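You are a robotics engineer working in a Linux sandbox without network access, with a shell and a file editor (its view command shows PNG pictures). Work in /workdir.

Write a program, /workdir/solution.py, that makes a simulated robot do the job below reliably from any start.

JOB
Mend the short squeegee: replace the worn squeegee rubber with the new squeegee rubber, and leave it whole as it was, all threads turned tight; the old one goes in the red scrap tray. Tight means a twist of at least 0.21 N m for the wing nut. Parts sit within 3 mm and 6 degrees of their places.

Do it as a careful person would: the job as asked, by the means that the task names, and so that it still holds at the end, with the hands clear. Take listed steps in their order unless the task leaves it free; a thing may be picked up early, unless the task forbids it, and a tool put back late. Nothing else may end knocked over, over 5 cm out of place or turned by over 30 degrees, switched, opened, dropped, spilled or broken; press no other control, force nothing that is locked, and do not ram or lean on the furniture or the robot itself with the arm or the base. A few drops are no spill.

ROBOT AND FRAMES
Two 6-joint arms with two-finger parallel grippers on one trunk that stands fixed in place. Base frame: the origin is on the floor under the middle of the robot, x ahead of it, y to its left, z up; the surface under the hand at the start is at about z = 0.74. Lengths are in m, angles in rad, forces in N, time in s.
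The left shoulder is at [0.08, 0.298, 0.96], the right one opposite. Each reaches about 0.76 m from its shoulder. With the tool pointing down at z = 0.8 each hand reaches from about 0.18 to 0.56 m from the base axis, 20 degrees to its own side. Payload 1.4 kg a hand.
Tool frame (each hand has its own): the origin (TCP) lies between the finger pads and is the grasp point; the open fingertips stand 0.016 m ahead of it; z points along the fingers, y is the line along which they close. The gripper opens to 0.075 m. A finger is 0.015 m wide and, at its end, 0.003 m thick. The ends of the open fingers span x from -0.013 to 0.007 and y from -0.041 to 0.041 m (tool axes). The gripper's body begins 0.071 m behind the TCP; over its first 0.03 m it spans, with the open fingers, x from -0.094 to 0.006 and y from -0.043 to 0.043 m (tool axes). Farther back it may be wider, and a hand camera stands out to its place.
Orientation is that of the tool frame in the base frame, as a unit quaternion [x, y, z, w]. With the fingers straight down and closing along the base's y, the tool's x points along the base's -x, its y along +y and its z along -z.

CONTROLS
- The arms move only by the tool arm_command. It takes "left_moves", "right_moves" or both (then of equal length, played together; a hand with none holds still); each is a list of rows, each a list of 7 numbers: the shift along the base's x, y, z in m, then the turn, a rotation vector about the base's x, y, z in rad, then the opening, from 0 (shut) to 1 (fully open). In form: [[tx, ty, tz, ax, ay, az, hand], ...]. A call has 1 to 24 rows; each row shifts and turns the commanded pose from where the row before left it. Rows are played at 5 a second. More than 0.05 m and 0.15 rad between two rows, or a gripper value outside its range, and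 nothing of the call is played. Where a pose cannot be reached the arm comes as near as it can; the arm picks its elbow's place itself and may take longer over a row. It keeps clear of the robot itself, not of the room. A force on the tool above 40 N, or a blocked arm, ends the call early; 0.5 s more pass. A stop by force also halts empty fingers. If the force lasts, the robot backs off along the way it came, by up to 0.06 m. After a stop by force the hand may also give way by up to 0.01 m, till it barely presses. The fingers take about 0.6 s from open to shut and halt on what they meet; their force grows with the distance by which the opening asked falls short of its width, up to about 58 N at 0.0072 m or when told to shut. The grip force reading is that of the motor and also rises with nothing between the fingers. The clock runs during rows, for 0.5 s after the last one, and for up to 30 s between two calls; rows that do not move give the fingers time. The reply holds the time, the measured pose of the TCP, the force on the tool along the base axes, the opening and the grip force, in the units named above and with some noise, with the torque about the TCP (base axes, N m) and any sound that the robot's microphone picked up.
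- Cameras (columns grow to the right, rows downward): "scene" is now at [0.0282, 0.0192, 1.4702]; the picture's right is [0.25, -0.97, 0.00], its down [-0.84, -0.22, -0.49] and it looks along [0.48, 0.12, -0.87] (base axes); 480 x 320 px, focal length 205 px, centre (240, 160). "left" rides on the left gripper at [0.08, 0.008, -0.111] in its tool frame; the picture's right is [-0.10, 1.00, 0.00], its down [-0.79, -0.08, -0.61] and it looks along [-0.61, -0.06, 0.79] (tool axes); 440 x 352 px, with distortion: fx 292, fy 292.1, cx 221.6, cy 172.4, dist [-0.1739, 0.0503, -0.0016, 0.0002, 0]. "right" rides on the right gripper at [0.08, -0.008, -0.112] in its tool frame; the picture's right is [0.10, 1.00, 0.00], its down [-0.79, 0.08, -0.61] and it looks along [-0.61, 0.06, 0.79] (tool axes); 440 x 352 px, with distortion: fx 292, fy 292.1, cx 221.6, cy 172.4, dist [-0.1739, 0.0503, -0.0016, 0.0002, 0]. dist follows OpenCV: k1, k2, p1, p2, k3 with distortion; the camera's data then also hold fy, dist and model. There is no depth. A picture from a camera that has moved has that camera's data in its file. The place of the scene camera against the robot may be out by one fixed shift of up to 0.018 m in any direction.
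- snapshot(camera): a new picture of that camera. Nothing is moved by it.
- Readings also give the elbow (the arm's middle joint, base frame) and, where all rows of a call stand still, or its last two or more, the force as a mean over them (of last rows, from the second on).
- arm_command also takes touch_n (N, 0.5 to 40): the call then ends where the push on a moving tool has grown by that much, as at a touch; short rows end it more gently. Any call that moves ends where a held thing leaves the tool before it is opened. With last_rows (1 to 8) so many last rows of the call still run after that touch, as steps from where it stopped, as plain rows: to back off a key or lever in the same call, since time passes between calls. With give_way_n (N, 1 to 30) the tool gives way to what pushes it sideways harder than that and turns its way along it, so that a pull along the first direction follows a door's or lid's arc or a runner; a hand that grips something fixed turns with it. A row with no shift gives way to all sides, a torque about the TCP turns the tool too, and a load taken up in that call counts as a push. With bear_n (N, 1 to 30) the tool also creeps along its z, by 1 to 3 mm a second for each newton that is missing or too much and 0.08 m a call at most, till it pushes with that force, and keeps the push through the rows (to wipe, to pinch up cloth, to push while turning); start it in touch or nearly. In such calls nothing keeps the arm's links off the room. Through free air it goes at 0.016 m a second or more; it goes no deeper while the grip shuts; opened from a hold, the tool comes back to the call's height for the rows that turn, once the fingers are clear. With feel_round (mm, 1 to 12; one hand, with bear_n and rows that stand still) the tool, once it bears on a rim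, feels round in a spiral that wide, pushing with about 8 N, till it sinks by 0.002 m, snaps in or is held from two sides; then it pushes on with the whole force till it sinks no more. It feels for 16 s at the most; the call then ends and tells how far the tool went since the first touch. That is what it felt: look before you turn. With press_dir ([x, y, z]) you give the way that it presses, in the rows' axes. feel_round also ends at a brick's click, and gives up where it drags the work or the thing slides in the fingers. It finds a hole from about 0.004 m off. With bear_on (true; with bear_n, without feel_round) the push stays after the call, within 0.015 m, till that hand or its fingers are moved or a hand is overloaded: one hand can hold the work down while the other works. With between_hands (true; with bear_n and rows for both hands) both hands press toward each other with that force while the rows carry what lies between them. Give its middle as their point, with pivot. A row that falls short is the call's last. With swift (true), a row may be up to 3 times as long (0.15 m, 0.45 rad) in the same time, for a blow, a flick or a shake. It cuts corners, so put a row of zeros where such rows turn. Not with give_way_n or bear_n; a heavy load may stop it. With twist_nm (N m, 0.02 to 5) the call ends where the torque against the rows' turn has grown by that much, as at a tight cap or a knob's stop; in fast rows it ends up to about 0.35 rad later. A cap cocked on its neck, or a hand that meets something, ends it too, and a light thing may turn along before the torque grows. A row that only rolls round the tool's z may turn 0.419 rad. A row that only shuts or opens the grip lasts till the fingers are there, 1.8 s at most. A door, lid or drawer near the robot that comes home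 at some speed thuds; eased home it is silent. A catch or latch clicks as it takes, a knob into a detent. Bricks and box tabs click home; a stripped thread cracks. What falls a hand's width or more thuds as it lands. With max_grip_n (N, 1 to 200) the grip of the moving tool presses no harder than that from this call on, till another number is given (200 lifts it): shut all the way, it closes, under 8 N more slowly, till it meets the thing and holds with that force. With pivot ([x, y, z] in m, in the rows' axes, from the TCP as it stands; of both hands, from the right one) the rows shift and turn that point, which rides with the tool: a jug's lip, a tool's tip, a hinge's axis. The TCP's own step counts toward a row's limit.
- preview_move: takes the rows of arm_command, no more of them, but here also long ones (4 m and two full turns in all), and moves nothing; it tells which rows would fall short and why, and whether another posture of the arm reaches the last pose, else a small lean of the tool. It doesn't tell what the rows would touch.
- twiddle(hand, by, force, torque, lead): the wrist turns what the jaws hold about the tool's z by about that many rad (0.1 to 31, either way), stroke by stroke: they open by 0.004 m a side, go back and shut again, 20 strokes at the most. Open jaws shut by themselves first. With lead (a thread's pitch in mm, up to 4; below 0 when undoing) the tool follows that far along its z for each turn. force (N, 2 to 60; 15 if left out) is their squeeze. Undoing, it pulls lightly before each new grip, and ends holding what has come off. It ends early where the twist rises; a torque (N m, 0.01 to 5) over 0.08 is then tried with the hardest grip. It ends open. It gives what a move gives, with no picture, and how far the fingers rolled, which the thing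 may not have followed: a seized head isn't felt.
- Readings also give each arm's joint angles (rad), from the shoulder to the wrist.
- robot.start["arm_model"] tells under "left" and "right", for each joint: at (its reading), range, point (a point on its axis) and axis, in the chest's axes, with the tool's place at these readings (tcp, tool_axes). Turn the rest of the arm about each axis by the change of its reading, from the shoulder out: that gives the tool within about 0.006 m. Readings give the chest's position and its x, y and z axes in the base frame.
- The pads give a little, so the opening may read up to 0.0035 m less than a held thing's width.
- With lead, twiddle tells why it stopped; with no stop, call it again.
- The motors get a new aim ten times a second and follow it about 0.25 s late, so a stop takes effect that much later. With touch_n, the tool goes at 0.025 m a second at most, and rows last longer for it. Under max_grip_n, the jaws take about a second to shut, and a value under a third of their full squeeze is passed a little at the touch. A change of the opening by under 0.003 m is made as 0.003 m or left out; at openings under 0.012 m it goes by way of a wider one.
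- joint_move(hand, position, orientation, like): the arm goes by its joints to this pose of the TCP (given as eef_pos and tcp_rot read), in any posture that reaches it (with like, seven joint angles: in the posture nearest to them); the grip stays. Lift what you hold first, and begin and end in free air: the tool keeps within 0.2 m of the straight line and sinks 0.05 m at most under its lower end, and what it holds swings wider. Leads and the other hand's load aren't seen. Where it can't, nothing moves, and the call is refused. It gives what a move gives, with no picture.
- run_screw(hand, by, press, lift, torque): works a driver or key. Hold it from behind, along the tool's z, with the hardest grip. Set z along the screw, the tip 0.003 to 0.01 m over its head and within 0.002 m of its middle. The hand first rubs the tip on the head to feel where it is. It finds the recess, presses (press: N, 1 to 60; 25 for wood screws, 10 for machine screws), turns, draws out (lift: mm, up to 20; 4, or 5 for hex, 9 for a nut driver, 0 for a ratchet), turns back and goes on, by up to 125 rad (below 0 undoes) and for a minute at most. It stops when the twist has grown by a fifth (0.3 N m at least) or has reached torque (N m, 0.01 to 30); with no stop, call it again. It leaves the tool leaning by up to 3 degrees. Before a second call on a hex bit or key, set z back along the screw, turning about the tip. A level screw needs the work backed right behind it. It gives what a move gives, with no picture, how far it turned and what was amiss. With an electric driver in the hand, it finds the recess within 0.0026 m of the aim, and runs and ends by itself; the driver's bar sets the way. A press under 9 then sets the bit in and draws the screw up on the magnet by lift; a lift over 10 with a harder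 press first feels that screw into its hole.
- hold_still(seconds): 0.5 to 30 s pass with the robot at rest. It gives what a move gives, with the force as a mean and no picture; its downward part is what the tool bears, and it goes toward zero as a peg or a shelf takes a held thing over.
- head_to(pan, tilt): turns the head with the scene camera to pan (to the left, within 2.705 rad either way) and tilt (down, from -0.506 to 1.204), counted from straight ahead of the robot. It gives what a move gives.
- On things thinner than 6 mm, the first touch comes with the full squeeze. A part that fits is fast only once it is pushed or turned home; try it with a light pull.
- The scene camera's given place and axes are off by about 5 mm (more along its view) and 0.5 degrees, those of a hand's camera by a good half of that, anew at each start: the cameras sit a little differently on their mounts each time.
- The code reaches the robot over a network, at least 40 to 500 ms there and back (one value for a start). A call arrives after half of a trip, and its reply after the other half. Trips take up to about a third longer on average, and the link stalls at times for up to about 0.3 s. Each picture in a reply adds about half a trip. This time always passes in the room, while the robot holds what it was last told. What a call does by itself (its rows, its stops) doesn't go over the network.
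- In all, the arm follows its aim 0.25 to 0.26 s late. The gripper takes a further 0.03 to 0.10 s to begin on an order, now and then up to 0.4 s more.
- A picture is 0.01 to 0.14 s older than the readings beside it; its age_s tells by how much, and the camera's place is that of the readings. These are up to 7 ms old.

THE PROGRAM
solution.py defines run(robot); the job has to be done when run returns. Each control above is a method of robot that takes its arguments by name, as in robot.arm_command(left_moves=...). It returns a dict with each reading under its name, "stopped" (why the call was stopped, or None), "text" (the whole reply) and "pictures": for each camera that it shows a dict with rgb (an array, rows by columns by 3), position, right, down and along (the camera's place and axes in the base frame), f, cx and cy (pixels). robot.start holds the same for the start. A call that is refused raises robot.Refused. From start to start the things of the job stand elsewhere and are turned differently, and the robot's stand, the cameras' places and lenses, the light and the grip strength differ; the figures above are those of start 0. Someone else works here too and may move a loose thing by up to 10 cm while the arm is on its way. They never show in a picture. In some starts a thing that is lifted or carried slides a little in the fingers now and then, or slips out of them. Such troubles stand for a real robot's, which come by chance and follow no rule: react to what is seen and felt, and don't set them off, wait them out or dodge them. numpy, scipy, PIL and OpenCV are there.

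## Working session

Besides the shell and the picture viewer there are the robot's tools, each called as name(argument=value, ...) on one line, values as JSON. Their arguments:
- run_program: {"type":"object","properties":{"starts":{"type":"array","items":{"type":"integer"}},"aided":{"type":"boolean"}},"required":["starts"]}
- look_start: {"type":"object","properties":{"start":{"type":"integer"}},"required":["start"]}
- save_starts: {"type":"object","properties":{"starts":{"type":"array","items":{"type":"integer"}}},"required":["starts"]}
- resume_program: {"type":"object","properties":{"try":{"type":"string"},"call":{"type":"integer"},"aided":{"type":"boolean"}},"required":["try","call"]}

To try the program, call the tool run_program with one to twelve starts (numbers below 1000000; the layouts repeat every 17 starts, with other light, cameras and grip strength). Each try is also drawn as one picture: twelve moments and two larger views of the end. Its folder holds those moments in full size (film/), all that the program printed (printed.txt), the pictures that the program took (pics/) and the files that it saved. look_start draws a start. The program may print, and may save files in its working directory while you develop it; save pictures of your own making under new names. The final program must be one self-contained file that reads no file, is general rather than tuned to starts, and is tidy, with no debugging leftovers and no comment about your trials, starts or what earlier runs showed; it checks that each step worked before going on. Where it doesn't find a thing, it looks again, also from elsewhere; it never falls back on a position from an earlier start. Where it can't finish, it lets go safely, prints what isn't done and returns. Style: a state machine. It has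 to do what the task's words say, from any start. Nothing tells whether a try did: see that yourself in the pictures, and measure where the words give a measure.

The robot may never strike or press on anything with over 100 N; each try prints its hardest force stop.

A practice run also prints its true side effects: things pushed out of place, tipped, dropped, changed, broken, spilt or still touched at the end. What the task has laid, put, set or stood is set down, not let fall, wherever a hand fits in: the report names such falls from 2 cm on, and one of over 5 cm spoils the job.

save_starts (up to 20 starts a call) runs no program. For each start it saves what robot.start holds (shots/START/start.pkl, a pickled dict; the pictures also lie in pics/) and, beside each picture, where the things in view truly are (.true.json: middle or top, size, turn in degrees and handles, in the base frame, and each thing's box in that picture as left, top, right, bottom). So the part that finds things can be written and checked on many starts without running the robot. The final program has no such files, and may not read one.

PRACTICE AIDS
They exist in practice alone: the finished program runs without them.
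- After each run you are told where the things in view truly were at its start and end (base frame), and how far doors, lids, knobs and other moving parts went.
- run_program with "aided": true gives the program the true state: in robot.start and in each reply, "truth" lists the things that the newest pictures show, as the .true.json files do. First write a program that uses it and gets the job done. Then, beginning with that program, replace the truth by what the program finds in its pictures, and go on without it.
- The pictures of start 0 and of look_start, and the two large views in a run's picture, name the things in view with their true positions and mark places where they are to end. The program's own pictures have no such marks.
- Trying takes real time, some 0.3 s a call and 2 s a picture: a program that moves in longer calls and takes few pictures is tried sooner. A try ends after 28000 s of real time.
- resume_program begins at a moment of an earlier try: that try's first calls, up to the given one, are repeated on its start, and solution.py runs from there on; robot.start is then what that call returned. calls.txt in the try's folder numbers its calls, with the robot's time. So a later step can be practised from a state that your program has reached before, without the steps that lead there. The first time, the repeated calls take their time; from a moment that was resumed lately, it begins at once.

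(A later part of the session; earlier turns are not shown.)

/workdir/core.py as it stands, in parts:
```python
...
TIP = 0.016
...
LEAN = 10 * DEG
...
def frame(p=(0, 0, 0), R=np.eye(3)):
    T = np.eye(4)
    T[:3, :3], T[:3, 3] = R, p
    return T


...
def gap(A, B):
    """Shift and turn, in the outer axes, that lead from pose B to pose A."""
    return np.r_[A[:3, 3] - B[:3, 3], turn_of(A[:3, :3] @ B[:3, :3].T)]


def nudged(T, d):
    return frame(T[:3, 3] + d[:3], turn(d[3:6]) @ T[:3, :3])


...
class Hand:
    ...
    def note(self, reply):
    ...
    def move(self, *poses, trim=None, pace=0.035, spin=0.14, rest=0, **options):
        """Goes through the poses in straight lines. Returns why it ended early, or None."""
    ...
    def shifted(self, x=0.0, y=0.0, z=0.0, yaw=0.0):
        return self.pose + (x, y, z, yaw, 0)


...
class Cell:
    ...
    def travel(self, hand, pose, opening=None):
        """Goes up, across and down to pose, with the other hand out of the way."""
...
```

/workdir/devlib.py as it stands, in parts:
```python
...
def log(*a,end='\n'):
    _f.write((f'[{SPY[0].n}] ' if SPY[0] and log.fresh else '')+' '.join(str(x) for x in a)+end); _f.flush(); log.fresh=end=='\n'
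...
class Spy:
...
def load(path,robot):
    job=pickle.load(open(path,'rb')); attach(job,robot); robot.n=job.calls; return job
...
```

```bash
cd /workdir; cat src/f_parts.py
```

```text
# ---------------------------------------------------------------- the parts

def surface(x, y):
    """The height of the bench, the board or the assembled squeegee at these places."""
    squeegee, board = abs(y) < BAR_HALF[1], (BOARD_FRONT < x) & (x < BOARD_BACK) & (abs(y) < BOARD_END)
    return np.select([squeegee & (abs(x) < BAR_HALF[0]), squeegee & (abs(x + RUBBER_HOLE_X) < RUBBER_HALF[0]),
                      squeegee & (0 < x) & (x < HANDLE_X), board], [BAR_TOP, RUBBER_TOP, PLATE_TOP, 0.0], BENCH_TOP)


class Grip:
    """How a hand holds a part: at which point of it, how turned against it, and how leaning."""

    def __init__(self, hand, point, angle, lean, cost):
        self.hand, self.point, self.angle, self.lean, self.cost = hand, point, angle, lean, cost
        self.kind = hand.side, angle, lean

    def pose(self, T, above=0.0):
        p = apply(T, self.point) + (0, 0, above)
        return np.r_[p, self.hand.bearing(p) + wrap(yaw_of(T) + self.angle - self.hand.bearing(p)), self.lean]


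class Slab:
    """The clamp bar or a rubber. Its frame T lies on its underside, midway between its holes."""
    LYING = np.array([0.004, 0.006, 0.004, 0.06, 0.1, 0.05])
    NUDGED = np.array([0.003, 0.003, 1e-5, 1e-4, 1e-4, 0.03])
    holes = np.array([(0, -STUD_Y, 0), (0, STUD_Y, 0)])

    def __init__(self, name, colour, half, hole_x=0.0, z=0.0):
        self.name, self.colour, self.half = name, colour, half
        self.width, self.height = 2 * half[0], 2 * half[2]
        self.opening = self.width + 0.016
        self.middle = frame((-hole_x, 0, half[2]))
        self.T = frame((0, 0, z))
        self.lost = False
        self.held = None

    def grips(self, hand):
        """Across its width and a little toward the camera, which then sees both ends."""
        ways = (0.018, 10, 0), (0.018, 17, 0.01), (0.03, 17, 0.02), (0.03, 24, 0.03)
        return [Grip(hand, (self.middle[0, 3], side * offset, GRIP_HEIGHT), -side * np.pi / 2, lean * DEG, cost)
                for side in (-1, 1) for offset, lean, cost in ways]

    def hook(self, hand, side):
        """The fingers behind the end from which they can draw it toward that side."""
        return Grip(hand, (self.middle[0, 3], -side * (self.half[1] + 0.016), GRIP_HEIGHT), -side * np.pi / 2, LEAN, 0)

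    def roll(self):
        """The angle by which it leans about its length."""
        return np.arctan2(self.T[2, 0], self.T[2, 2])

    def corners(self, T):
        return apply(T @ self.middle, np.stack(np.meshgrid(*[(-1, 1)] * 3), -1).reshape(-1, 3) * self.half)

    def cover(self, view):
        return view.cover(self.T @ self.middle, -self.half - 0.001, self.half + 0.001)

    def shade(self, view):
        """An image that is high on this part."""
        if self.colour == "dark":
            return darkness(view)
        return 200 * (view.greenness + (view.warmth / 2 if self.colour == "orange" else 0))

    def fit(self, views, T, spread, reaches=(10, 8, 6, 4, 2, 2)):
        """The frame near T at which the outline fits the pictures, and the share of it that was found."""
        shots = [(v, self.shade(v), box_shape(v, self.half), v.hidden) for v in views]
        x, share = fit_outline(shots, lambda y: T @ twist(y) @ self.middle, spread, reaches)
        return T @ twist(x), share

    def seek(self, views, z, reach, swing):
        """The rough frame of the part at the height z, within reach and swing of where it was, and its fit."""
        pattern, top, fit = slab_pattern(self.colour, self.half), self.T @ self.middle, 0.0
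        for far, wide, step, notch in ((reach, swing, 0.002, 3 * DEG), (0.006, 3 * DEG, 0.001, DEG)):
            yaws = yaw_of(top) + np.arange(-wide, wide + 1e-6, notch)
            top, fit = find_pattern(views, z + self.height, top[:2, 3], far, yaws, pattern, step)
        return top @ frame((0, 0, -self.half[2])) @ inv(self.middle), fit

    def turned(self, T):
        return T @ self.middle @ flat_frame(0, 0, 0, np.pi) @ inv(self.middle)

    def rolled(self, T, angle):
        return T @ self.middle @ twist((0, 0, 0, 0, -angle, 0)) @ inv(self.middle)

    def overlap(self, views, T):
        """How well the part's colour fills its outline at T and ends there, from 0 to 1."""
        filled, whole, box, around = 0, 300, T @ self.middle, self.half + (0.004, 0.02, 0)
        for view in views:
            colour = view.colour(self.colour) * (1 - view.hidden)
            inside = view.cover(box, -self.half, self.half) * (1 - view.hidden)
            filled += (colour * inside).sum()
            whole += np.maximum(inside, colour * view.cover(box, -around, around)).sum()
        return filled / whole

    def judge(self, views, guess, spread, reaches=(20, 14, 10, 6, 4, 2, 2)):
        """The frame that fits best near a guess, and its score; that is 0 where the part cannot be."""
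        T, share = self.fit(views, guess, spread, reaches)
        overlap = self.overlap(views, T)
        on_bench = (T @ self.middle)[0, 3] > BOARD_FRONT - 0.01 and self.corners(T)[:, 2].min() > BENCH_TOP - 0.006
        return T, (share + overlap) * (share > 0.45 and overlap > 0.4 and on_bench)

    def spot(self, views, reach=0.14):
        """Finds the part in the pictures. Tells whether it did.

        One picture tells its distance poorly, so it counts as unmoved unless another place fits clearly better."""
        near, fit = self.seek(views, self.T[2, 3], 0.012, 6 * DEG)
        T, score = self.judge(views, self.T, self.LYING, (10, 8, 6, 4, 2, 2))
        unmoved = score and not self.lost and apart(T, self.T) < 0.006
        found = [(T, score + 0.2 * unmoved), self.judge(views, near, self.LYING)]
        if self.lost or max(s for _, s in found) < 1.5 or self.seek(views, self.T[2, 3], reach, np.pi / 2)[1] > fit + 0.1:
            for z in (0.0, 0.008, 0.016, 0.03):
                rough, fit = self.seek(views, z, reach, np.pi / 2)
                if fit > 0.35:
                    found.append(self.judge(views, rough, self.LYING * 2))
        if self.lost:
            rough, _ = self.seek(views, self.half[0] - self.half[2], reach, np.pi / 2)
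            found += [self.judge(views, self.rolled(rough, angle * DEG), self.LYING * 2) for angle in (-45, 45, 90)]
        T, score = max(found, key=lambda f: f[1])
        if not score:
            return False
        T = T if T[2, 2] > 0 else self.rolled(T, np.pi)
        if self.middle[0, 3] and (self.lost or apart(T, self.T) > 0.02):
            T = min((T, self.turned(T)), key=lambda F: self.light_in_holes(views, F))
        self.T, self.lost = T, False
        return True

    def light_in_holes(self, views, T):
        holes = apply(T, self.holes + (0, 0, self.height - 0.001))
        return sum(sample(cv2.erode(v.lightness, disk(2)), v.pixels(holes)[None]).sum() for v in views)

    def take(self, view):
        """Notes how the part sits in the fingers that have just shut on it."""
        floor = min((0.0, 0.008, PLATE_TOP, RUBBER_TOP), key=lambda z: abs(z - self.T[2, 3]))
        if tilt_of(self.T) < 2 * DEG and abs(floor - self.T[2, 3]) < 0.002:
            self.T, _ = self.fit([view], flat_frame(*self.T[:2, 3], floor, yaw_of(self.T)), self.NUDGED)
        else:
            self.T, _ = self.fit([view], self.T, self.LYING)
        self.held = inv(view.tool) @ self.T

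    def edges(self, eye):
        """The edges of its top, of its holes and of the end that faces eye."""
        (x, y, _), m, top = self.half, self.middle[0, 3], self.height
        ends = (-1, top), (1, top), (np.sign(eye[1]), 0)
        return np.vstack([line_edges((m - x, s * y, z), (m + x, s * y, z), 10) for s, z in ends]
                         + [line_edges((m + s * x, -y, top), (m + s * x, y, top), 10) for s in (-1, 1)]
                         + [circle_edges(0, s * STUD_Y, top, 0.0036, 14) for s in (-1, 1)])

    def follow(self, view):
        """Looks how far the part has sunk and swung between the fingers, and allows for it. Tells whether its seat is known."""
        guess, pivot = view.tool @ self.held, inv(self.held)[:3, 3] + (0, 0, 0.002)
        shots = [(view, self.edges(apply(inv(guess), view.eye)) - np.r_[pivot, 0, 0, 0])]
        steps = 1, 0.002, 0.001, 0.02, 1, 1
        T, fit = match_edges(shots, guess @ frame(pivot), (0, 0, 0.003, 0.25, 0, 0), steps)
        shifted, better = match_edges(shots, guess @ frame(pivot), (0, 0.012, 0.003, 0.25, 0, 0), steps)
        known = fit > max(0.4, better - 0.07)
        if better > 0.4:
            self.held = inv(view.tool) @ (T if known else shifted) @ frame(-pivot)
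        self.T = view.tool @ self.held
        return known


class Tray(Slab):
    """The scrap tray. It stands level, and is told by its red silhouette."""

    def __init__(self):
        super().__init__("scrap tray", "red", TRAY_HALF)

    def fit(self, views, T):
        """The frame near T whose box holds all the red, with only red within its rim; and the fit in the worst picture."""
        seen = [(1 - v.hidden) * (1 - v.colour("orange")) for v in views]
        red = [v.colour("red") * s for v, s in zip(views, seen)]
        other = [s - r for s, r in zip(seen, red)]

        def totals(images, F, foot=0.0, margin=0.0):
            x, y = self.half[:2] + margin
            return np.array([image[v.cover(F, (-x, -y, foot), (x, y, self.height)) > 0].sum() for v, image in zip(views, images)])

        moves = np.stack(np.meshgrid(*[(0, 1, -1)] * 3), -1).reshape(-1, 3)
        for step in (0.016, 0.008, 0.004, 0.002, 0.001):
            for _ in range(12):
                frames = [T @ flat_frame(x, y, 0, 10 * yaw) for x, y, yaw in moves * step]
                gain = np.array([(totals(red, F) - totals(other, F, self.height)).sum() for F in frames])
                best = np.argmax(gain - 3000 * step * abs(moves).sum(1))
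                T = frames[best]
                if best == 0:
                    break
        whole = totals(red, T, margin=0.03) + totals(other, T, self.height)
        return T, min((totals(red, T) / np.maximum(whole, 1))[whole > 3000], default=0.0)

    def spot(self, views, reach=0.14):
        T, fit = self.fit(views, self.T)
        if self.lost or fit < 0.8:
            T, fit = self.fit(views, self.seek(views, 0.0, reach, np.pi / 2)[0])
        if fit > 0.75:
            self.T, self.lost = T, False
        return fit > 0.75

    def holds(self, slab):
        corners = slab.corners(inv(self.T) @ slab.T)
        return not slab.lost and (abs(corners[:, :2]) < self.half[:2]).all() and corners[:, 2].max() < self.height


class Nut:
    """A wing nut. Its frame T lies under its hub, with x along the wings.

    wound is the height that it would have on its stud if the thread had no end; snug, that it has borne a twist."""
    EDGES = nut_edges()
    name, width, height, opening, holes = "wing nut", 0.0125, 0.019, 0.03, np.zeros((1, 3))

    def __init__(self, end):
        self.end = end
        self.T = flat_frame(0, end * STUD_Y, BAR_TOP, np.pi / 2)
        self.wound = BAR_TOP
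        self.lost = self.snug = False
        self.held = self.twin = None

    def grips(self, hand):
        """By the hub, with the wings between the fingers."""
        return [Grip(hand, (0, 0, GRIP_HEIGHT), angle, lean * DEG, cost)
                for angle in (0, np.pi) for lean, cost in ((10, 0), (16, 0.01), (0, 0.015), (-10, 0.03))]

    def cover(self, view):
        return view.cover(self.T, (-0.016, -0.007, 0), (0.016, 0.007, self.height))

    def match(self, views, T, reach, swing, rise=0.0):
        return match_edges([(v, self.EDGES) for v in views], T, (*np.broadcast_to(reach, 2), rise, 0, 0, swing),
                           (0.001, 0.001, 0.001, 1, 1, 0.15))

    def hubs(self, view, reach):
        """The likeliest places of a hub that stands on something, out of line with the studs and the other nut."""
        steps = np.arange(-reach, reach, 0.001)
        x, y = (a.ravel() for a in np.meshgrid(self.T[0, 3] + steps, self.T[1, 3] + steps))
        P = np.c_[x, y, surface(x, y)]
        free = view.inside(view.pixels(P), 12)
        decoys = [(stud, 0.004) for stud in Slab.holes + (0, 0, STUD_TOP)] + [(apply(self.twin.T, (0, 0, HUB_TOP)), 0.01)]
        for decoy, radius in decoys:
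            free &= np.linalg.norm(np.cross(P + (0, 0, HUB_TOP) - decoy, unit(decoy - view.eye)), axis=1) > radius
        frames, fit = np.tile(np.eye(4), (free.sum(), 1, 1)), np.zeros(len(P), np.float32)
        frames[:, :3, 3] = P[free]
        if free.any():
            fit[free] = edge_fit(view, self.EDGES[:44:2], frames)
        peaks = np.flatnonzero((fit == cv2.dilate(fit.reshape(len(steps), -1), disk(5)).ravel()) & (fit > 0.25))
        return P[peaks[np.argsort(-fit[peaks])][:16]]

    def spot(self, views, reach=0.14):
        """Finds the nut in the pictures: where it was, on its stud, or upright somewhere near."""
        on_stud = flat_frame(0, self.end * STUD_Y, THREAD_START, yaw_of(self.T))
        T, fit = self.match(views, self.T, 0.004, np.pi / 2)
        if self.lost or fit < 0.3:
            found = [self.match(views, on_stud, 0.003, np.pi / 2)]
            found += [self.match(views, flat_frame(*p, yaw_of(self.T)), 0.001, np.pi / 2) for p in self.hubs(views[-1], reach)]
            T, fit = max(found, key=lambda f: f[1])
            if fit < 0.36:
                return False
        self.T, self.lost = T, False
        return True

    def seat(self, view, reach, swing=0.0):
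        """The nut's frame between the fingers, sought within reach and swing of where it was taken, and its fit."""
        T = view.tool @ self.held
        edges = held_nut_edges(np.sign(apply(inv(T), view.eye)[0]))
        return match_edges([(view, edges)], T, (reach, 0, 0, 0, swing, 0), (reach / 8, 1, 1, 1, 0.05, 1))

    def take(self, view):
        self.held = inv(view.tool) @ self.T
        self.held[1, 3] = 0
        self.T = self.seat(view, 0.0007)[0]
        self.held = inv(view.tool) @ self.T

    def follow(self, view):
        """Tells whether the nut still sits in the fingers as it was taken."""
        self.T = view.tool @ self.held
        return self.seat(view, 0.0007)[1] > self.seat(view, 0.005, 0.4)[1] - 0.15


class Holder:
    """The squeegee's holder; it has a little play between its cleats."""

    def __init__(self):
        self.T = np.eye(4)

    def stud(self, end, z=0.0):
        return self.T @ frame((0, end * STUD_Y, z))

    def spot(self, views, ends, foot):
        """Finds the studs that show from the height foot up, in pictures from two sides. Tells whether it did."""
        shots = [(v, np.vstack([stud_edges(v.eye - (0, end * STUD_Y, 0), foot) + (0, end * STUD_Y, 0, 0, 0, 0) for end in ends]))
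                 for v in views]
        T, fit = match_edges(shots, np.eye(4), (0.003, 0.003, 0, 0, 0, 0.02 * (len(ends) > 1)), (0.0005, 0.0005, 1, 1, 1, 0.01))
        if fit > 0.25:
            self.T = T
        return fit > 0.25
```

```bash
cd /workdir; cat src/e_cell.py; sed -n 1,70p src/a_base.py
```

```text
# ---------------------------------------------------------------- the workplace

class Cell:
    """The two hands, the board's map, and looking."""
    # The left hand's poses for mapping the board: x, y, z and yaw in degrees. The right hand's are mirrored.
    SURVEY = [(-0.07, 0.03, 0.15, 0), (-0.07, 0.1, 0.14, -40), (-0.03, 0.06, 0.11, -90), (-0.05, 0.2, 0.12, -80),
              (-0.07, 0.24, 0.13, 0), (-0.01, 0.14, 0.08, 30), (-0.085, 0.08, 0.07, 0), (-0.085, 0.0, 0.07, -90)]

    def __init__(self, robot):
        self.robot = robot
        self.hands = [Hand(robot, "left"), Hand(robot, "right")]
        self.board = Board()

    def other(self, hand):
        return self.hands[hand is self.hands[0]]

    def park(self, hand):
        """Takes a hand up and aside."""
        p = apply(twist(hand.errors[9:15]) @ hand.work, (0.24, 0.36 * hand.sign, BOARD_TOP + 0.19))
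        self.rise(hand, 0.065)
        hand.unread = np.zeros(6)
        hand.move((*p, yaw_of(hand.work), 0), trim=np.zeros(6), pace=0.045, spin=0.2)
        hand.parked = True

    def find_squeegee_from_afar(self):
        """Sets the work frame roughly, from the head's camera."""
        for head in (None, (0.0, 1.0), (0.35, 0.95), (-0.35, 0.95), (0.0, 0.7)):
            if head:
                for hand in self.hands:
                    if not hand.parked:
                        self.park(hand)
                self.robot.head_to(pan=head[0], tilt=head[1])
            view = View(self.robot.snapshot(camera="scene")["pictures"]["scene"])
            view.T = frame((0, 0, -BOARD_TOP)) @ view.read
            ground = np.stack(np.meshgrid(np.linspace(0.2, 0.65, 40), np.linspace(-0.4, 0.4, 60), 0), -1).reshape(-1, 3)
            uv = view.pixels(ground)
            ground, (u, v) = ground[view.inside(uv)], uv[view.inside(uv)].round().astype(int).T
            bright = view.lightness[v, u] > np.percentile(view.lightness[v, u], 60) - 0.3
            warm = view.warmth[v, u] > np.percentile(view.warmth[v, u][bright], 10) + 0.2
            if (bright & warm).sum() < 50:
                continue
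            view.tone = view.tone_at(ground[bright & warm])
            T, fit = find_pattern([view], BAR_TOP, (0.42, 0.0), 0.35, np.arange(-45, 46, 3) * DEG, SQUEEGEE_PATTERN, 0.003)
            if fit > 0.45:
                for hand in self.hands:
                    hand.work = inv(frame((0, 0, BOARD_TOP - BAR_TOP)) @ T)
                    hand.take_pose()
                return
        raise Trouble("the squeegee was not found")

    def rebase(self, origin, scale=1.0):
        self.board.rebase(origin, scale)
        for hand in self.hands:
            hand.work = inv(origin) @ hand.work
            hand.learn(3)
            hand.take_pose()

    def centre_on_bar(self):
        """Ties the work frame and its scale to the clamp bar as it lies on the studs."""
        rough, _ = find_pattern(self.board.views, BAR_TOP, (0, 0), 0.04, np.arange(-8, 8.1) * DEG, SQUEEGEE_PATTERN, 0.001)
        rough[2, 3] = 0

        def place(x):
            return rough @ flat_frame(x[0], x[1], 0, x[2]) @ np.diag([1 + x[3]] * 3 + [1]) @ frame((0, 0, BAR_TOP - BAR_HALF[2]))

        shots = [(v, darkness(v), box_shape(v, BAR_HALF), v.hidden) for v in self.board.views
                 if v.inside(v.pixels([(0, -0.03, BAR_TOP), (0, 0.03, BAR_TOP)])).any()]
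        x, share = fit_outline(shots, place, (0.004, 0.004, 0.03, 0.03), (8, 6, 4, 2, 2))
        if share < 0.4:
            raise Trouble("the clamp bar was not made out")
        self.rebase(rough @ flat_frame(x[0], x[1], 0, x[2]), 1 + x[3])

    def finger_mask(self, hand, view):
        T, mask = hand.tool_in(view), np.zeros((view.h, view.w), np.uint8)
        for s in (-1, 1):
            for (z0, back0, thick0), (z1, back1, thick1) in (((0.001, -0.007, 0.004), (-0.02, -0.025, 0.008)),
                                                             ((-0.02, -0.025, 0.008), (-0.07, -0.07, 0.03))):
                P = [(x, s * (hand.width / 2 + y), z) for z, back, thick in ((z0, back0, thick0), (z1, back1, thick1))
                     for x in (back, 0.007) for y in (-0.0005, thick)]
                cv2.fillConvexPoly(mask, cv2.convexHull(view.pixels(apply(T, P)).round().astype(np.int32)), 1)
        mask[int(view.pixels(apply(T, (0.007, 0, -0.075)))[1]):] = 1
        return cv2.dilate(mask, disk(2))

    def within_reach(self, hand, pose):
        """The pose, moved off the trunk or toward the shoulder as far as needed."""
        pose = np.array(pose, float)
        for _ in range(20):
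            if hand.clearance(pose) < 0.015:
                pose[0] += 0.01
            elif hand.margin(pose) < 0.05:
                pose[:2] += 0.015 * unit((hand.shoulder() - pose[:3])[:2])
            else:
                break
        return pose

    def survey(self):
        """Maps the board with both hands' cameras, and learns the arms' errors on the way."""
        front = np.stack(np.meshgrid(np.linspace(-0.14, -0.05, 20), np.linspace(-0.3, 0.3, 60), 0), -1).reshape(-1, 3)
        first = max(self.hands, key=lambda h: h.margin((-0.06, 0, 0.15, 0, 0)))
        for hand in (first, self.other(first)):
            s, hand.parked = hand.sign, False
            for x, y, z, yaw in self.SURVEY:
                hand.move(self.within_reach(hand, (x, s * y, z, s * yaw * DEG, 0)), rest=1)
                view = hand.picture()
                if hand.tone is None:
                    view.tone = hand.tone = view.tone_at(front)
                view.hidden = self.finger_mask(hand, view)
                if not self.board.views:
                    T, fit = find_pattern([view], BAR_TOP, (0, 0), 0.07, np.arange(-12, 12.1, 1) * DEG, SQUEEGEE_PATTERN, 0.001)
                    if fit < 0.3:
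                        continue
                    view.T = inv(frame((0, 0, -BAR_TOP)) @ T) @ view.T
                    view.mark_wood(0.006)
                elif not self.board.locate(view, 0.06 if len(hand.sights) < 3 else 0.025):
                    continue
                self.board.views.append(view)
                hand.sights.append((view, hand.q))
                self.board.adjust(3 if len(self.board.views) < 5 else 0)
                if len(self.board.views) == 3:
                    self.centre_on_bar()
                hand.learn(3)
            if len(hand.sights) < 5 or not hand.calibrate_camera([view for view, _ in hand.sights]):
                raise Trouble(f"the {hand.side} hand could not find its bearings")
            hand.learn(3)
            if hand is first:
                self.park(hand)
        self.board.adjust(4)
        self.centre_on_bar()

    def look(self, hand):
        """A picture. It is sure where the board told its camera's pose; else that rests on the readings."""
        view = hand.picture()
        guess = view.T
        for reach in (0.008, 0.02):
            view.T = guess
            if self.board.locate(view, reach) and np.linalg.norm(gap(view.T, guess) * np.repeat([1, 0.2], 3)) < 0.015:
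                view.sure = True
                break
        else:
            view.T = guess
        view.hidden = self.finger_mask(hand, view)
        view.tool = hand.tool_in(view)
        hand.unread = gap(view.tool, hand.believed())
        return view

    def check(self, hand, why):
        """Raises Trouble where a move ended early or the load has left the fingers."""
        part = hand.load
        if part and why:
            hand.jaws(0)
        if part and hand.width < 0.002:
            hand.load = None
            part.T = flat_frame(*(hand.where() @ part.held)[:2, 3], 0, yaw_of(hand.where() @ part.held))
            part.lost = True
            raise Trouble(f"the {part.name} slipped out of the fingers")
        if why:
            raise (OutOfReach if why == "out of reach" else Trouble)(f"the {hand.side} arm was stopped: {why}")

    def rise(self, hand, height):
        """Goes straight up to at least that height; a load goes in short steps, so that it draws off the studs freely."""
        if not hand.load and hand.pose[2] < height - 0.002:
            self.check(hand, hand.move(np.r_[hand.pose[:2], height, hand.pose[3:]], trim=hand.trim / 2, pace=0.008))
        for _ in range(12):
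            if hand.where()[2, 3] > height - (0.003 if hand.load else 0.01):
                break
            self.check(hand, hand.correct(hand.shifted(z=np.clip(height - hand.pose[2], 0, 0.007)), (0.8, 0.8, 0.5)))

    def travel(self, hand, pose, opening=None):
        """Goes up, across and down to pose, with the other hand out of the way."""
        other = self.other(hand)
        if not other.parked:
            self.park(other)
        hand.parked = False
        height = CARRY_HEIGHT + GRIP_HEIGHT if hand.load else 0.065
        self.rise(hand, height)
        hand.opening = hand.opening if opening is None else opening
        hand.unread = np.zeros(6)
        above = np.r_[pose[:2], max(height, pose[2]), pose[3:]]
        trim = np.r_[0, 0, np.clip(hand.trim[2] / 2, 0, 0.004), 0, 0, 0]
        pace, spin = (0.015, 0.14) if hand.load else (0.03, 0.25)
        self.check(hand, hand.move(above, trim=trim, pace=pace, spin=spin, rest=1))
        if pose[2] < height - 1e-6:
            self.check(hand, hand.move(pose, pace=0.006, rest=1))

    def lower(self, hand, pose):
        """Goes down to pose in short steps, or until something bears the hand. Returns how far above pose it is."""
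        for _ in range(int((hand.pose[2] - pose[2]) / 0.003) + 4):
            arrived = hand.pose[2] < pose[2] + 1e-6
            step = np.r_[pose[:2], max(pose[2], hand.pose[2] - 0.003), pose[3:]]
            self.check(hand, hand.correct(step, (0.4, 0.4, 0.6 * arrived)))
            lag = -hand.miss()[2]
            if hand.bears() and lag > 0.003 or lag > 0.008 or step[2] == pose[2] and (lag < 0.002 or hand.bears()):
                break
        return hand.where()[2, 3] - pose[2]


"""Mends the short squeegee.

The wing nuts and the clamp bar come off and are set aside, the worn rubber goes into the scrap tray, the new one
goes onto the studs, and bar and nuts go back on; the nuts are turned until they hold the twist.

The arms' readings are too rough for this, so the grain of the work board is mapped first. Every later picture
from a hand's camera is placed on that map, which tells where the fingers and the parts truly are.
"""
from collections import Counter
from contextlib import suppress

import cv2
import numpy as np
from scipy.spatial.transform import Rotation

DEG = np.pi / 180

# The work frame has its origin on the board between the two studs, x toward the handle, y along the bar, z up.
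# BOARD_TOP is its height in the base frame; the other places are given in it. Lengths are in m.
BOARD_TOP = 0.749
BOARD_FRONT, BOARD_BACK, BOARD_END = -0.165, 0.105, 0.36
BENCH_TOP = -0.009
INNER_ROW, OUTER_ROW = -0.08, -0.13

# The parts' shapes; *_HALF are half sizes.
HOLDER_BOX = (np.array([-0.036, -0.092, 0.0]), np.array([0.068, 0.092, 0.036]))
PLATE_TOP, HANDLE_X = 0.006, 0.047
STUD_Y, STUD_TOP = 0.045, 0.036
RUBBER_HALF, RUBBER_HOLE_X = np.array([0.0225, 0.08, 0.0045]), 0.0115
RUBBER_TOP = PLATE_TOP + 2 * RUBBER_HALF[2]
BAR_HALF = np.array([0.011, 0.08, 0.004])
BAR_TOP = RUBBER_TOP + 2 * BAR_HALF[2]
TRAY_HALF, TRAY_FLOOR = np.array([0.045, 0.1, 0.012]), 0.004
HUB_TOP, WING_PEAK, WING_END = 0.009, (0.0112, 0.0187), (0.0152, 0.0177)

# The threads. TIGHT (N m) leaves a margin over the 0.21 asked for, since the wrist's friction blurs the reading.
PITCH, THREAD_START = 0.001, 0.029
THREAD_CLEARED = THREAD_START + 0.0012
TIGHT = 0.42
NUT_STIFFNESS, WRIST_STIFFNESS = 0.65, 9.7

# The hands. TIP is how far the fingertips stand ahead of the TCP; forces are in N.
TIP = 0.016
FULL_OPEN, SWING_OPEN = 0.075, 0.043
LIGHT_GRIP, FULL_GRIP, HARD_PUSH = 22, 200, 12
LEAN = 10 * DEG
GRIP_HEIGHT, CARRY_HEIGHT, BEAR_DOWN = 0.003, 0.047, 0.008
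TRIM_LIMIT = np.repeat([0.012, 0.08], 3)

# A gripper keeps off the trunk while these balls (tool x, tool z from the fingertips, radius) stay clear of the
# corner TRUNK_EDGE (base x and z). Nuts are not set down nearer to the robot than NEAREST_PLACE (base x).
GRIPPER_BALLS = np.array([(0.137, -0.16, 0.031), (-0.039, -0.116, 0.139), (-0.011, -0.037, 0.105)])
TRUNK_EDGE, NEAREST_PLACE, SHOULDER_ROOM = (0.1, 0.857), 0.26, 0.105


class Trouble(Exception):
    """A step did not work."""


class OutOfReach(Trouble):
    """An arm fell short of a pose."""


# ---------------------------------------------------------------- geometry

def turn(w):
    return cv2.Rodrigues(np.asarray(w, float))[0]


def turn_of(R):
```

```bash
cd /workdir; cat devlib.py; cat ed.py; ls runs | tail -12
```

```text
import sys, pickle, time, traceback, builtins, os, glob
sys.path.insert(0,'/workdir')
import numpy as np
np.set_printoptions(suppress=True,linewidth=170,precision=2)
import core
from core import *
_f=open('dev.txt','w')
SPY=[None]
def log(*a,end='\n'):
    _f.write((f'[{SPY[0].n}] ' if SPY[0] and log.fresh else '')+' '.join(str(x) for x in a)+end); _f.flush(); log.fresh=end=='\n'
log.fresh=True
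core.print=log
class Spy:
    def __init__(s,robot): s._r=robot; s.start=robot.start; s.Refused=robot.Refused; s.n=0; s.truth=None; s.clock=0; SPY[0]=s; s.pics=0
    def __getattr__(s,name):
        f=getattr(s._r,name)
        def g(**kw):
            r=f(**kw); s.n+=1
            if r.get('truth'): s.truth=r['truth']
            if r.get('pictures'): s.pics+=1
            s.clock=r.get('clock',s.clock)
            if r.get('stopped'): log('STOP',r['stopped'],r['text'][:200].replace('\n',' '))
            for k in r:
                if 'sound' in k or 'heard' in k: log('SOUND',r[k])
            return r
        return g
U=np.repeat([1e3,1/DEG],3)
def PP(T): return np.r_[T[:3,3]*1e3,turn_of(T[:3,:3])/DEG]
def things(robot,*names):
    return [(t['name'][:9],[round(x*1000) for x in t['centre']],round(t['yaw']),t['tilt']) for t in (robot.truth or []) if 'centre' in t and any(n in t['name'] for n in names)]
def attach(job,robot):
    job.robot=robot
    for h in job.hands: h.robot=robot
def slim(v):
    import copy
    v=copy.copy(v); v.log=v.warmth=v.greenness=v.lightness=v.tensor=None; return v
def fat(v):
    v.log = np.log(v.rgb.astype(np.float32) + 8); soft = cv2.GaussianBlur(v.log, (0, 0), 0.8)
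    v.warmth = soft[..., 0] - soft[..., 2]; v.greenness = soft[..., 1] - (soft[..., 0] + soft[..., 2]) / 2; v.lightness = soft.mean(2); return v
def save(job,name):
    r=job.robot; job.calls=r.n; attach(job,None)
    views=job.board.views; sights=[h.sights for h in job.hands]
    if len(glob.glob('s_*.pkl')): 
        job.board.views=[]
        for h in job.hands: h.sights=[]
    pickle.dump(job,open(name,'wb')); attach(job,r); job.board.views=views
    for h,s in zip(job.hands,sights): h.sights=s
def load(path,robot):
    job=pickle.load(open(path,'rb')); attach(job,robot); robot.n=job.calls; return job
VIEWS=[]
_look=Cell.look
def look(self,hand):
    v=_look(self,hand); VIEWS.append((self.robot.n,getattr(self,'state',''),hand.side,slim(v)))
    log('   look',hand.side[0],'' if v.sure else 'UNSURE',v.tool[:3,3]*1e3,'miss',hand.miss()*U,'F',hand.force,'w',hand.width,things(self.robot,*WATCH.get(self.state,('nut',))) if self.robot.truth else '')
    return v
WATCH={'remove_bar':('bar','holder'),'scrap_old':('worn','holder','tray'),'fit_new':('new','holder'),'fit_bar':('bar','new','holder')}
Cell.look=look
_swing=Handling.swing
SPYSWING=[False]
def swing(self,hand,nut,angle,**o):
    why=_swing(self,hand,nut,angle,**o)
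    if SPYSWING[0] and abs(angle)>1:
        self.robot.snapshot(camera=hand.side); log(things(self.robot,'holder'),end=' ')
    return why
Handling.swing=swing
def told(cls,name,fmt):
    f=getattr(cls,name)
    def g(self,*a,**k):
        r=f(self,*a,**k); log('  ',name,fmt(self,r,*a)); return r
    setattr(cls,name,g)
told(Slab,'follow',lambda s,r,*a:(s.name,r,PP(s.T).round(1).tolist()))
told(Slab,'spot',lambda s,r,*a:(s.name,r,PP(s.T).round(1).tolist()))
told(Tray,'spot',lambda s,r,*a:(s.name,r,PP(s.T).round(1).tolist()))
told(Nut,'spot',lambda s,r,*a:(s.end,r,PP(s.T).round(1).tolist()))
told(Nut,'follow',lambda s,r,*a:(s.end,r))
told(Holder,'spot',lambda s,r,*a:(r,PP(s.T).round(1).tolist()))
told(Handling,'gauge',lambda s,r,h,n:(round(r,2),PP(n.T).round(1).tolist()))
told(Handling,'slide_home',lambda s,r,*a:round(r*1e3,1))
told(Handling,'press_down',lambda s,r,*a:'')
def drive(robot,path=None,until=None,patch=None):
    robot=Spy(robot); t=time.time()
    try:
        job=load(path,robot) if path else Job(robot)
        if patch: patch(job)
        while job.state in job.STEPS and job.state!=until and job.tries[job.state,job.nut.end]<job.TRIES:
            log('=== STATE',job.state,job.nut.end,'clock',robot.clock,'pics',robot.pics,'real %.0f'%(time.time()-t))
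            job.step()
            save(job,f's_{robot.n}.pkl')
        if job.state!=until: job.finish()
        log('=== END',job.state,'clock',robot.clock,'pics',robot.pics,'real %.0f'%(time.time()-t),{k:v for k,v in job.tries.items() if v>1})
        print(job.state,{k:v for k,v in job.tries.items() if v>1})
    except Exception: log(traceback.format_exc()); print('EXC')
    pickle.dump(VIEWS,open('views.pkl','wb'))
told(Handling,'push_flat',lambda s,r,p:'')
told(Handling,'draw_clear',lambda s,r,p:'')
def drops(robot,path,name,spots,after=None):
    """Dev only: lets a slab fall at given places and tries to take it again."""
    robot=Spy(robot); res=[]
    try:
        job=load(path,robot); part=getattr(job,name); key={'old':'worn','new':'new','bar':'bar'}[name]
        WATCH[job.state]=(key,'tray')
        goal=job.place_in_tray() if name=='old' else job.holder.stud(0,PLATE_TOP)
        for spot in list(spots)+[None]:
            n0=robot.n
            for t in range(8):
                try: hand=job.pick(part,goal); break
                except job.setbacks as e:
                    log('failed:',e)
                    for h in job.hands: job.attempt(job.free_hand,h)
            else:
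                res.append('FAIL'); break
            job.look(hand); log('### HELD after',t,'failures',robot.n-n0,'calls; roll in hand %.1f'%(np.arctan2(*(hand.where()@part.held)[2,[0,2]])/DEG),things(robot,key)); res.append((t,robot.n-n0))
            if spot is None: break
            x,y,yaw=spot
            T=flat_frame(x,y,0,yaw*DEG)@frame((-part.middle[0,3],0,0))
            if abs(wrap(yaw_of(part.T)))>np.pi/2: T=part.turned(T)
            try: job.travel(hand,job.pose_for(hand,T,CARRY_HEIGHT))
            except Trouble as e: log('failed:',e); continue
            hand.jaws(hand.width+0.014); hand.load=None; part.T=T; part.lost=True
            job.attempt(job.free_hand,hand); job.look(hand); log('### DROPPED at',spot,things(robot,key))
        if after and res[-1]!='FAIL':
            save(job,f's_{robot.n}.pkl'); s=job.state
            while job.state==s and job.tries[job.state,job.nut.end]<job.TRIES: job.step()
            res.append(job.state)
        save(job,f's_{robot.n}.pkl'); print(res)
    except Exception: log(traceback.format_exc()); print('EXC',res)
    pickle.dump(VIEWS,open('views.pkl','wb'))
def sub(f,a,b):
    f='/workdir/'+f; s=open(f).read(); assert s.count(a)==1,(f,a,s.count(a)); open(f,'w').write(s.replace(a,b))
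def between(f,a,b,new):
    f='/workdir/'+f; s=open(f).read(); assert s.count(a)==1,(f,a,s.count(a)); i=s.index(a); j=s.index(b,i) if b else len(s); open(f,'w').write(s[:i]+new+s[j:])
053_start77
054_start49
055_start111
055_start128
055_start145
055_start162
055_start179
055_start49
055_start77
055_start94
056_start37
057_start37
```

```bash
cd /workdir; cat > solution.py <<'EOF'
import sys; sys.path.insert(0,'/workdir')
from devlib import *
def run(robot):
    robot=Spy(robot)
    try:
        job=load('/workdir/runs/047_start37/s_341.pkl',robot)
        hand=job.hands[1]
        def lag(tag): log(tag,gap(hand.aim,hand.read)*U,hand.force)
        def jm(A):
            T=A@frame((0,0,-TIP))
            r=robot.joint_move(hand=hand.side,position=T[:3,3].tolist(),orientation=Rotation.from_matrix(T[:3,:3]).as_quat().tolist(),like=list(hand.reply[f'{hand.side}_joint angles']))
            hand.note(r); hand.aim=A; log(r['text'][:160].replace('\n',' '),r['clock'])
        for p in [(0,-0.1,0.07,0,LEAN),(-0.08,-0.2,0.07,-1,LEAN),(0.02,-0.24,0.07,1,LEAN),(-0.05,0,0.07,1.2,LEAN)]:
            job.travel(hand,np.array(p)); lag('travel')
            jm(hand.aim); lag('joint_move same')
            hand.move(hand.shifted(z=0.0),rest=2); lag('zero row')
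            hand.move(hand.shifted(z=0.02),rest=2); lag('up')
            jm(nudged(hand.aim,np.array([0.01,0,0,0,0,0]))); lag('joint_move +10')
            hand.move(hand.shifted(z=0.0),rest=2); lag('back')
    except Exception: log(traceback.format_exc()); print('EXC')
EOF
```

```text
(no output)
```

resume_program(try="047_start37", call=341)

```text
start 37: the program ran to its end; ended at 757 s after 25 calls; force stops 0; side effects: none; picture: runs/058_start37/film.png
truly, at the start (base frame, m): new squeegee rubber middle [0.469, 0.245, 0.761], turned -90.0 degrees; clamp bar middle [0.455, 0.01, 0.768], turned -90.0 degrees; wing nut middle [0.455, 0.055, 0.781], turned -90.0 degrees; wing nut middle [0.455, -0.035, 0.781], turned -90.0 degrees; worn squeegee rubber middle [0.443, 0.01, 0.759], turned -90.0 degrees; red scrap tray top [0.475, -0.23, 0.753], turned -90.0 degrees; red scrap tray middle [0.475, -0.23, 0.761], turned -90.0 degrees; squeegee work board middle [0.425, 0.01, 0.748], turned -90.0 degrees; squeegee holder middle [0.479, 0.01, 0.767], turned -90.0 degrees
truly, at the end (base frame, m): new squeegee rubber middle [0.47, 0.245, 0.761], turned -90.0 degrees; clamp bar middle [0.376, 0.01, 0.753], turned -89.0 degrees; wing nut middle [0.324, 0.07, 0.758], turned 135.0 degrees; wing nut middle [0.326, -0.05, 0.758], turned -145.0 degrees; worn squeegee rubber middle [0.442, 0.01, 0.759], turned -90.0 degrees; squeegee work board middle [0.425, 0.01, 0.748], turned -90.0 degrees; squeegee holder middle [0.479, 0.01, 0.767], turned -90.0 degrees; red scrap tray middle [0.475, -0.23, 0.761], turned -90.0 degrees; squeegee leaflet middle [0.732, 0.023, 0.873], turned -84.0 degrees; printed yellow t-shirt middle [0.491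, 0.62, 0.775], its own corners (two of the hem, then the upper outer ends) [[0.571, 0.616, 0.742], [0.496, 0.598, 0.741], [0.474, 0.719, 0.741], [0.552, 0.547, 0.743]], the middle of its top edge [0.399, 0.673, 0.742], 17% lying open
```

```bash
cd /workdir; cat runs/058_start37/dev.txt | cut -c1-220
```

```text
[343] travel [ 1.45  2.08  1.41  0.08 -0.13 -0.73] [-5.5 -3.2  0.7]
[344] clock: 721.4 left_eef_pos: [0.2365, 0.3591, 0.9564] left_tcp_rot: [0.025, 1.0, -0.013, -0.011] left_ft_force: [0.6, -0.4, 0.0] left_moment: [0.0, -0.01, 0.03] l 721.4
[344] joint_move same [-1.85 -0.8  -1.52 -0.29  0.22 -0.42] [-6.8 -4.4  0.4]
[345] zero row [-1.32 -0.57 -1.51 -0.18  0.1  -0.41] [-6.37 -3.48  0.2 ]
[346] up [ 1.61 -0.54  3.92 -0.07 -0.37 -0.41] [ 0.81 -0.26 -2.37]
[347] clock: 725.7 left_eef_pos: [0.2365, 0.3592, 0.9564] left_tcp_rot: [0.025, 1.0, -0.013, -0.011] left_ft_force: [0.9, 0.0, 0.1] left_moment: [0.03, -0.03, 0.0] le 725.7
[347] joint_move +10 [-1.61 -2.35 -1.25 -0.57  0.78  0.14] [-7.  -3.1 -0.4]
[348] back [ 2.1   0.63  1.74  0.13 -0.72 -0.17] [ 6.68  2.91 -0.6 ]
[349] travel [ 3.13  1.84  1.24 -0.09 -0.93 -0.87] [ 0.8 -0.6 -1.1]
[350] clock: 730.6 left_eef_pos: [0.2365, 0.3591, 0.9564] left_tcp_rot: [0.025, 1.0, -0.013, -0.011] left_ft_force: [-0.4, -0.6, 0.1] left_moment: [0.0, -0.02, -0.03] 730.6
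[350] joint_move same [ 2.5   0.14  1.13 -0.17 -0.75 -0.37] [4.9 1.1 0.1]
[351] zero row [ 2.5   0.14  1.13 -0.17 -0.75 -0.37] [ 4.05  0.83 -0.96]
[352] up [-0.75 -0.12  2.42 -0.41 -0.21 -0.26] [ 0.85  0.32 -2.68]
[353] clock: 734.9 left_eef_pos: [0.2365, 0.3591, 0.9564] left_tcp_rot: [0.025, 1.0, -0.013, -0.011] left_ft_force: [0.1, -0.4, 0.0] left_moment: [0.01, 0.01, -0.01]  734.9
[353] joint_move +10 [-1.55 -2.05 -1.   -0.53  0.52 -0.15] [-4.3 -0.9 -0.3]
[354] back [ 2.1  -0.46  1.73 -0.17 -0.75 -0.37] [ 4.43  1.39 -0.55]
[355] travel [-3.11 -0.62 -1.22  0.15  0.58  1.04] [-3.2  0.4  0.2]
[356] clock: 740.3 left_eef_pos: [0.2365, 0.3591, 0.9564] left_tcp_rot: [0.025, 1.0, -0.013, -0.011] left_ft_force: [-0.2, -0.1, -1.0] left_moment: [0.05, -0.05, 0.01 740.3
[356] joint_move same [-2.27  0.18 -0.51  0.25  0.53  0.43] [2.8 1.4 0.1]
[357] zero row [-2.07  0.28 -0.41  0.24  0.53  0.53] [1.72 1.04 0.45]
[358] up [-0.44  0.71  2.71  0.35  0.07  0.49] [ 0.51  0.78 -2.79]
[359] clock: 744.7 left_eef_pos: [0.2365, 0.3592, 0.9564] left_tcp_rot: [0.025, 1.0, -0.013, -0.011] left_ft_force: [0.9, -0.2, 0.3] left_moment: [0.0, -0.06, 0.0] le 744.7
[359] joint_move +10 [-1.93  0.65 -1.42  0.13  0.74  0.48] [-6.5 -0.4  0. ]
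[360] back [ 1.99  1.06  2.95  0.54 -0.73  0.23] [ 6.26  0.88 -0.68]
[361] travel [-0.84 -1.57 -0.44 -0.58  0.29 -0.72] [-6.1 -6.   0.1]
[362] clock: 750.5 left_eef_pos: [0.2365, 0.3591, 0.9564] left_tcp_rot: [0.025, 1.0, -0.013, -0.011] left_ft_force: [0.1, -0.3, 0.2] left_moment: [-0.02, -0.02, -0.01 750.5
[362] joint_move same [-0.96 -1.65 -1.34 -0.49  0.34 -0.56] [-6.2 -5.8  0.5]
[363] zero row [-0.96 -1.65 -1.34 -0.49  0.34 -0.56] [-5.74 -5.19 -0.05]
[364] up [ 0.46 -1.13  3.1  -0.07 -0.07 -0.68] [ 0.57  0.19 -2.52]
[365] clock: 754.9 left_eef_pos: [0.2365, 0.3591, 0.9564] left_tcp_rot: [0.025, 1.0, -0.013, -0.011] left_ft_force: [-0.3, -0.1, -0.4] left_moment: [-0.01, 0.01, -0.0 754.9
[365] joint_move +10 [-0.91 -2.16 -1.34 -0.58  0.36  0.11] [-6.5 -4.6  0.6]
[366] back [ 2.59  2.1   3.34  0.41 -0.6  -0.49] [ 6.03  4.8  -0.06]
```

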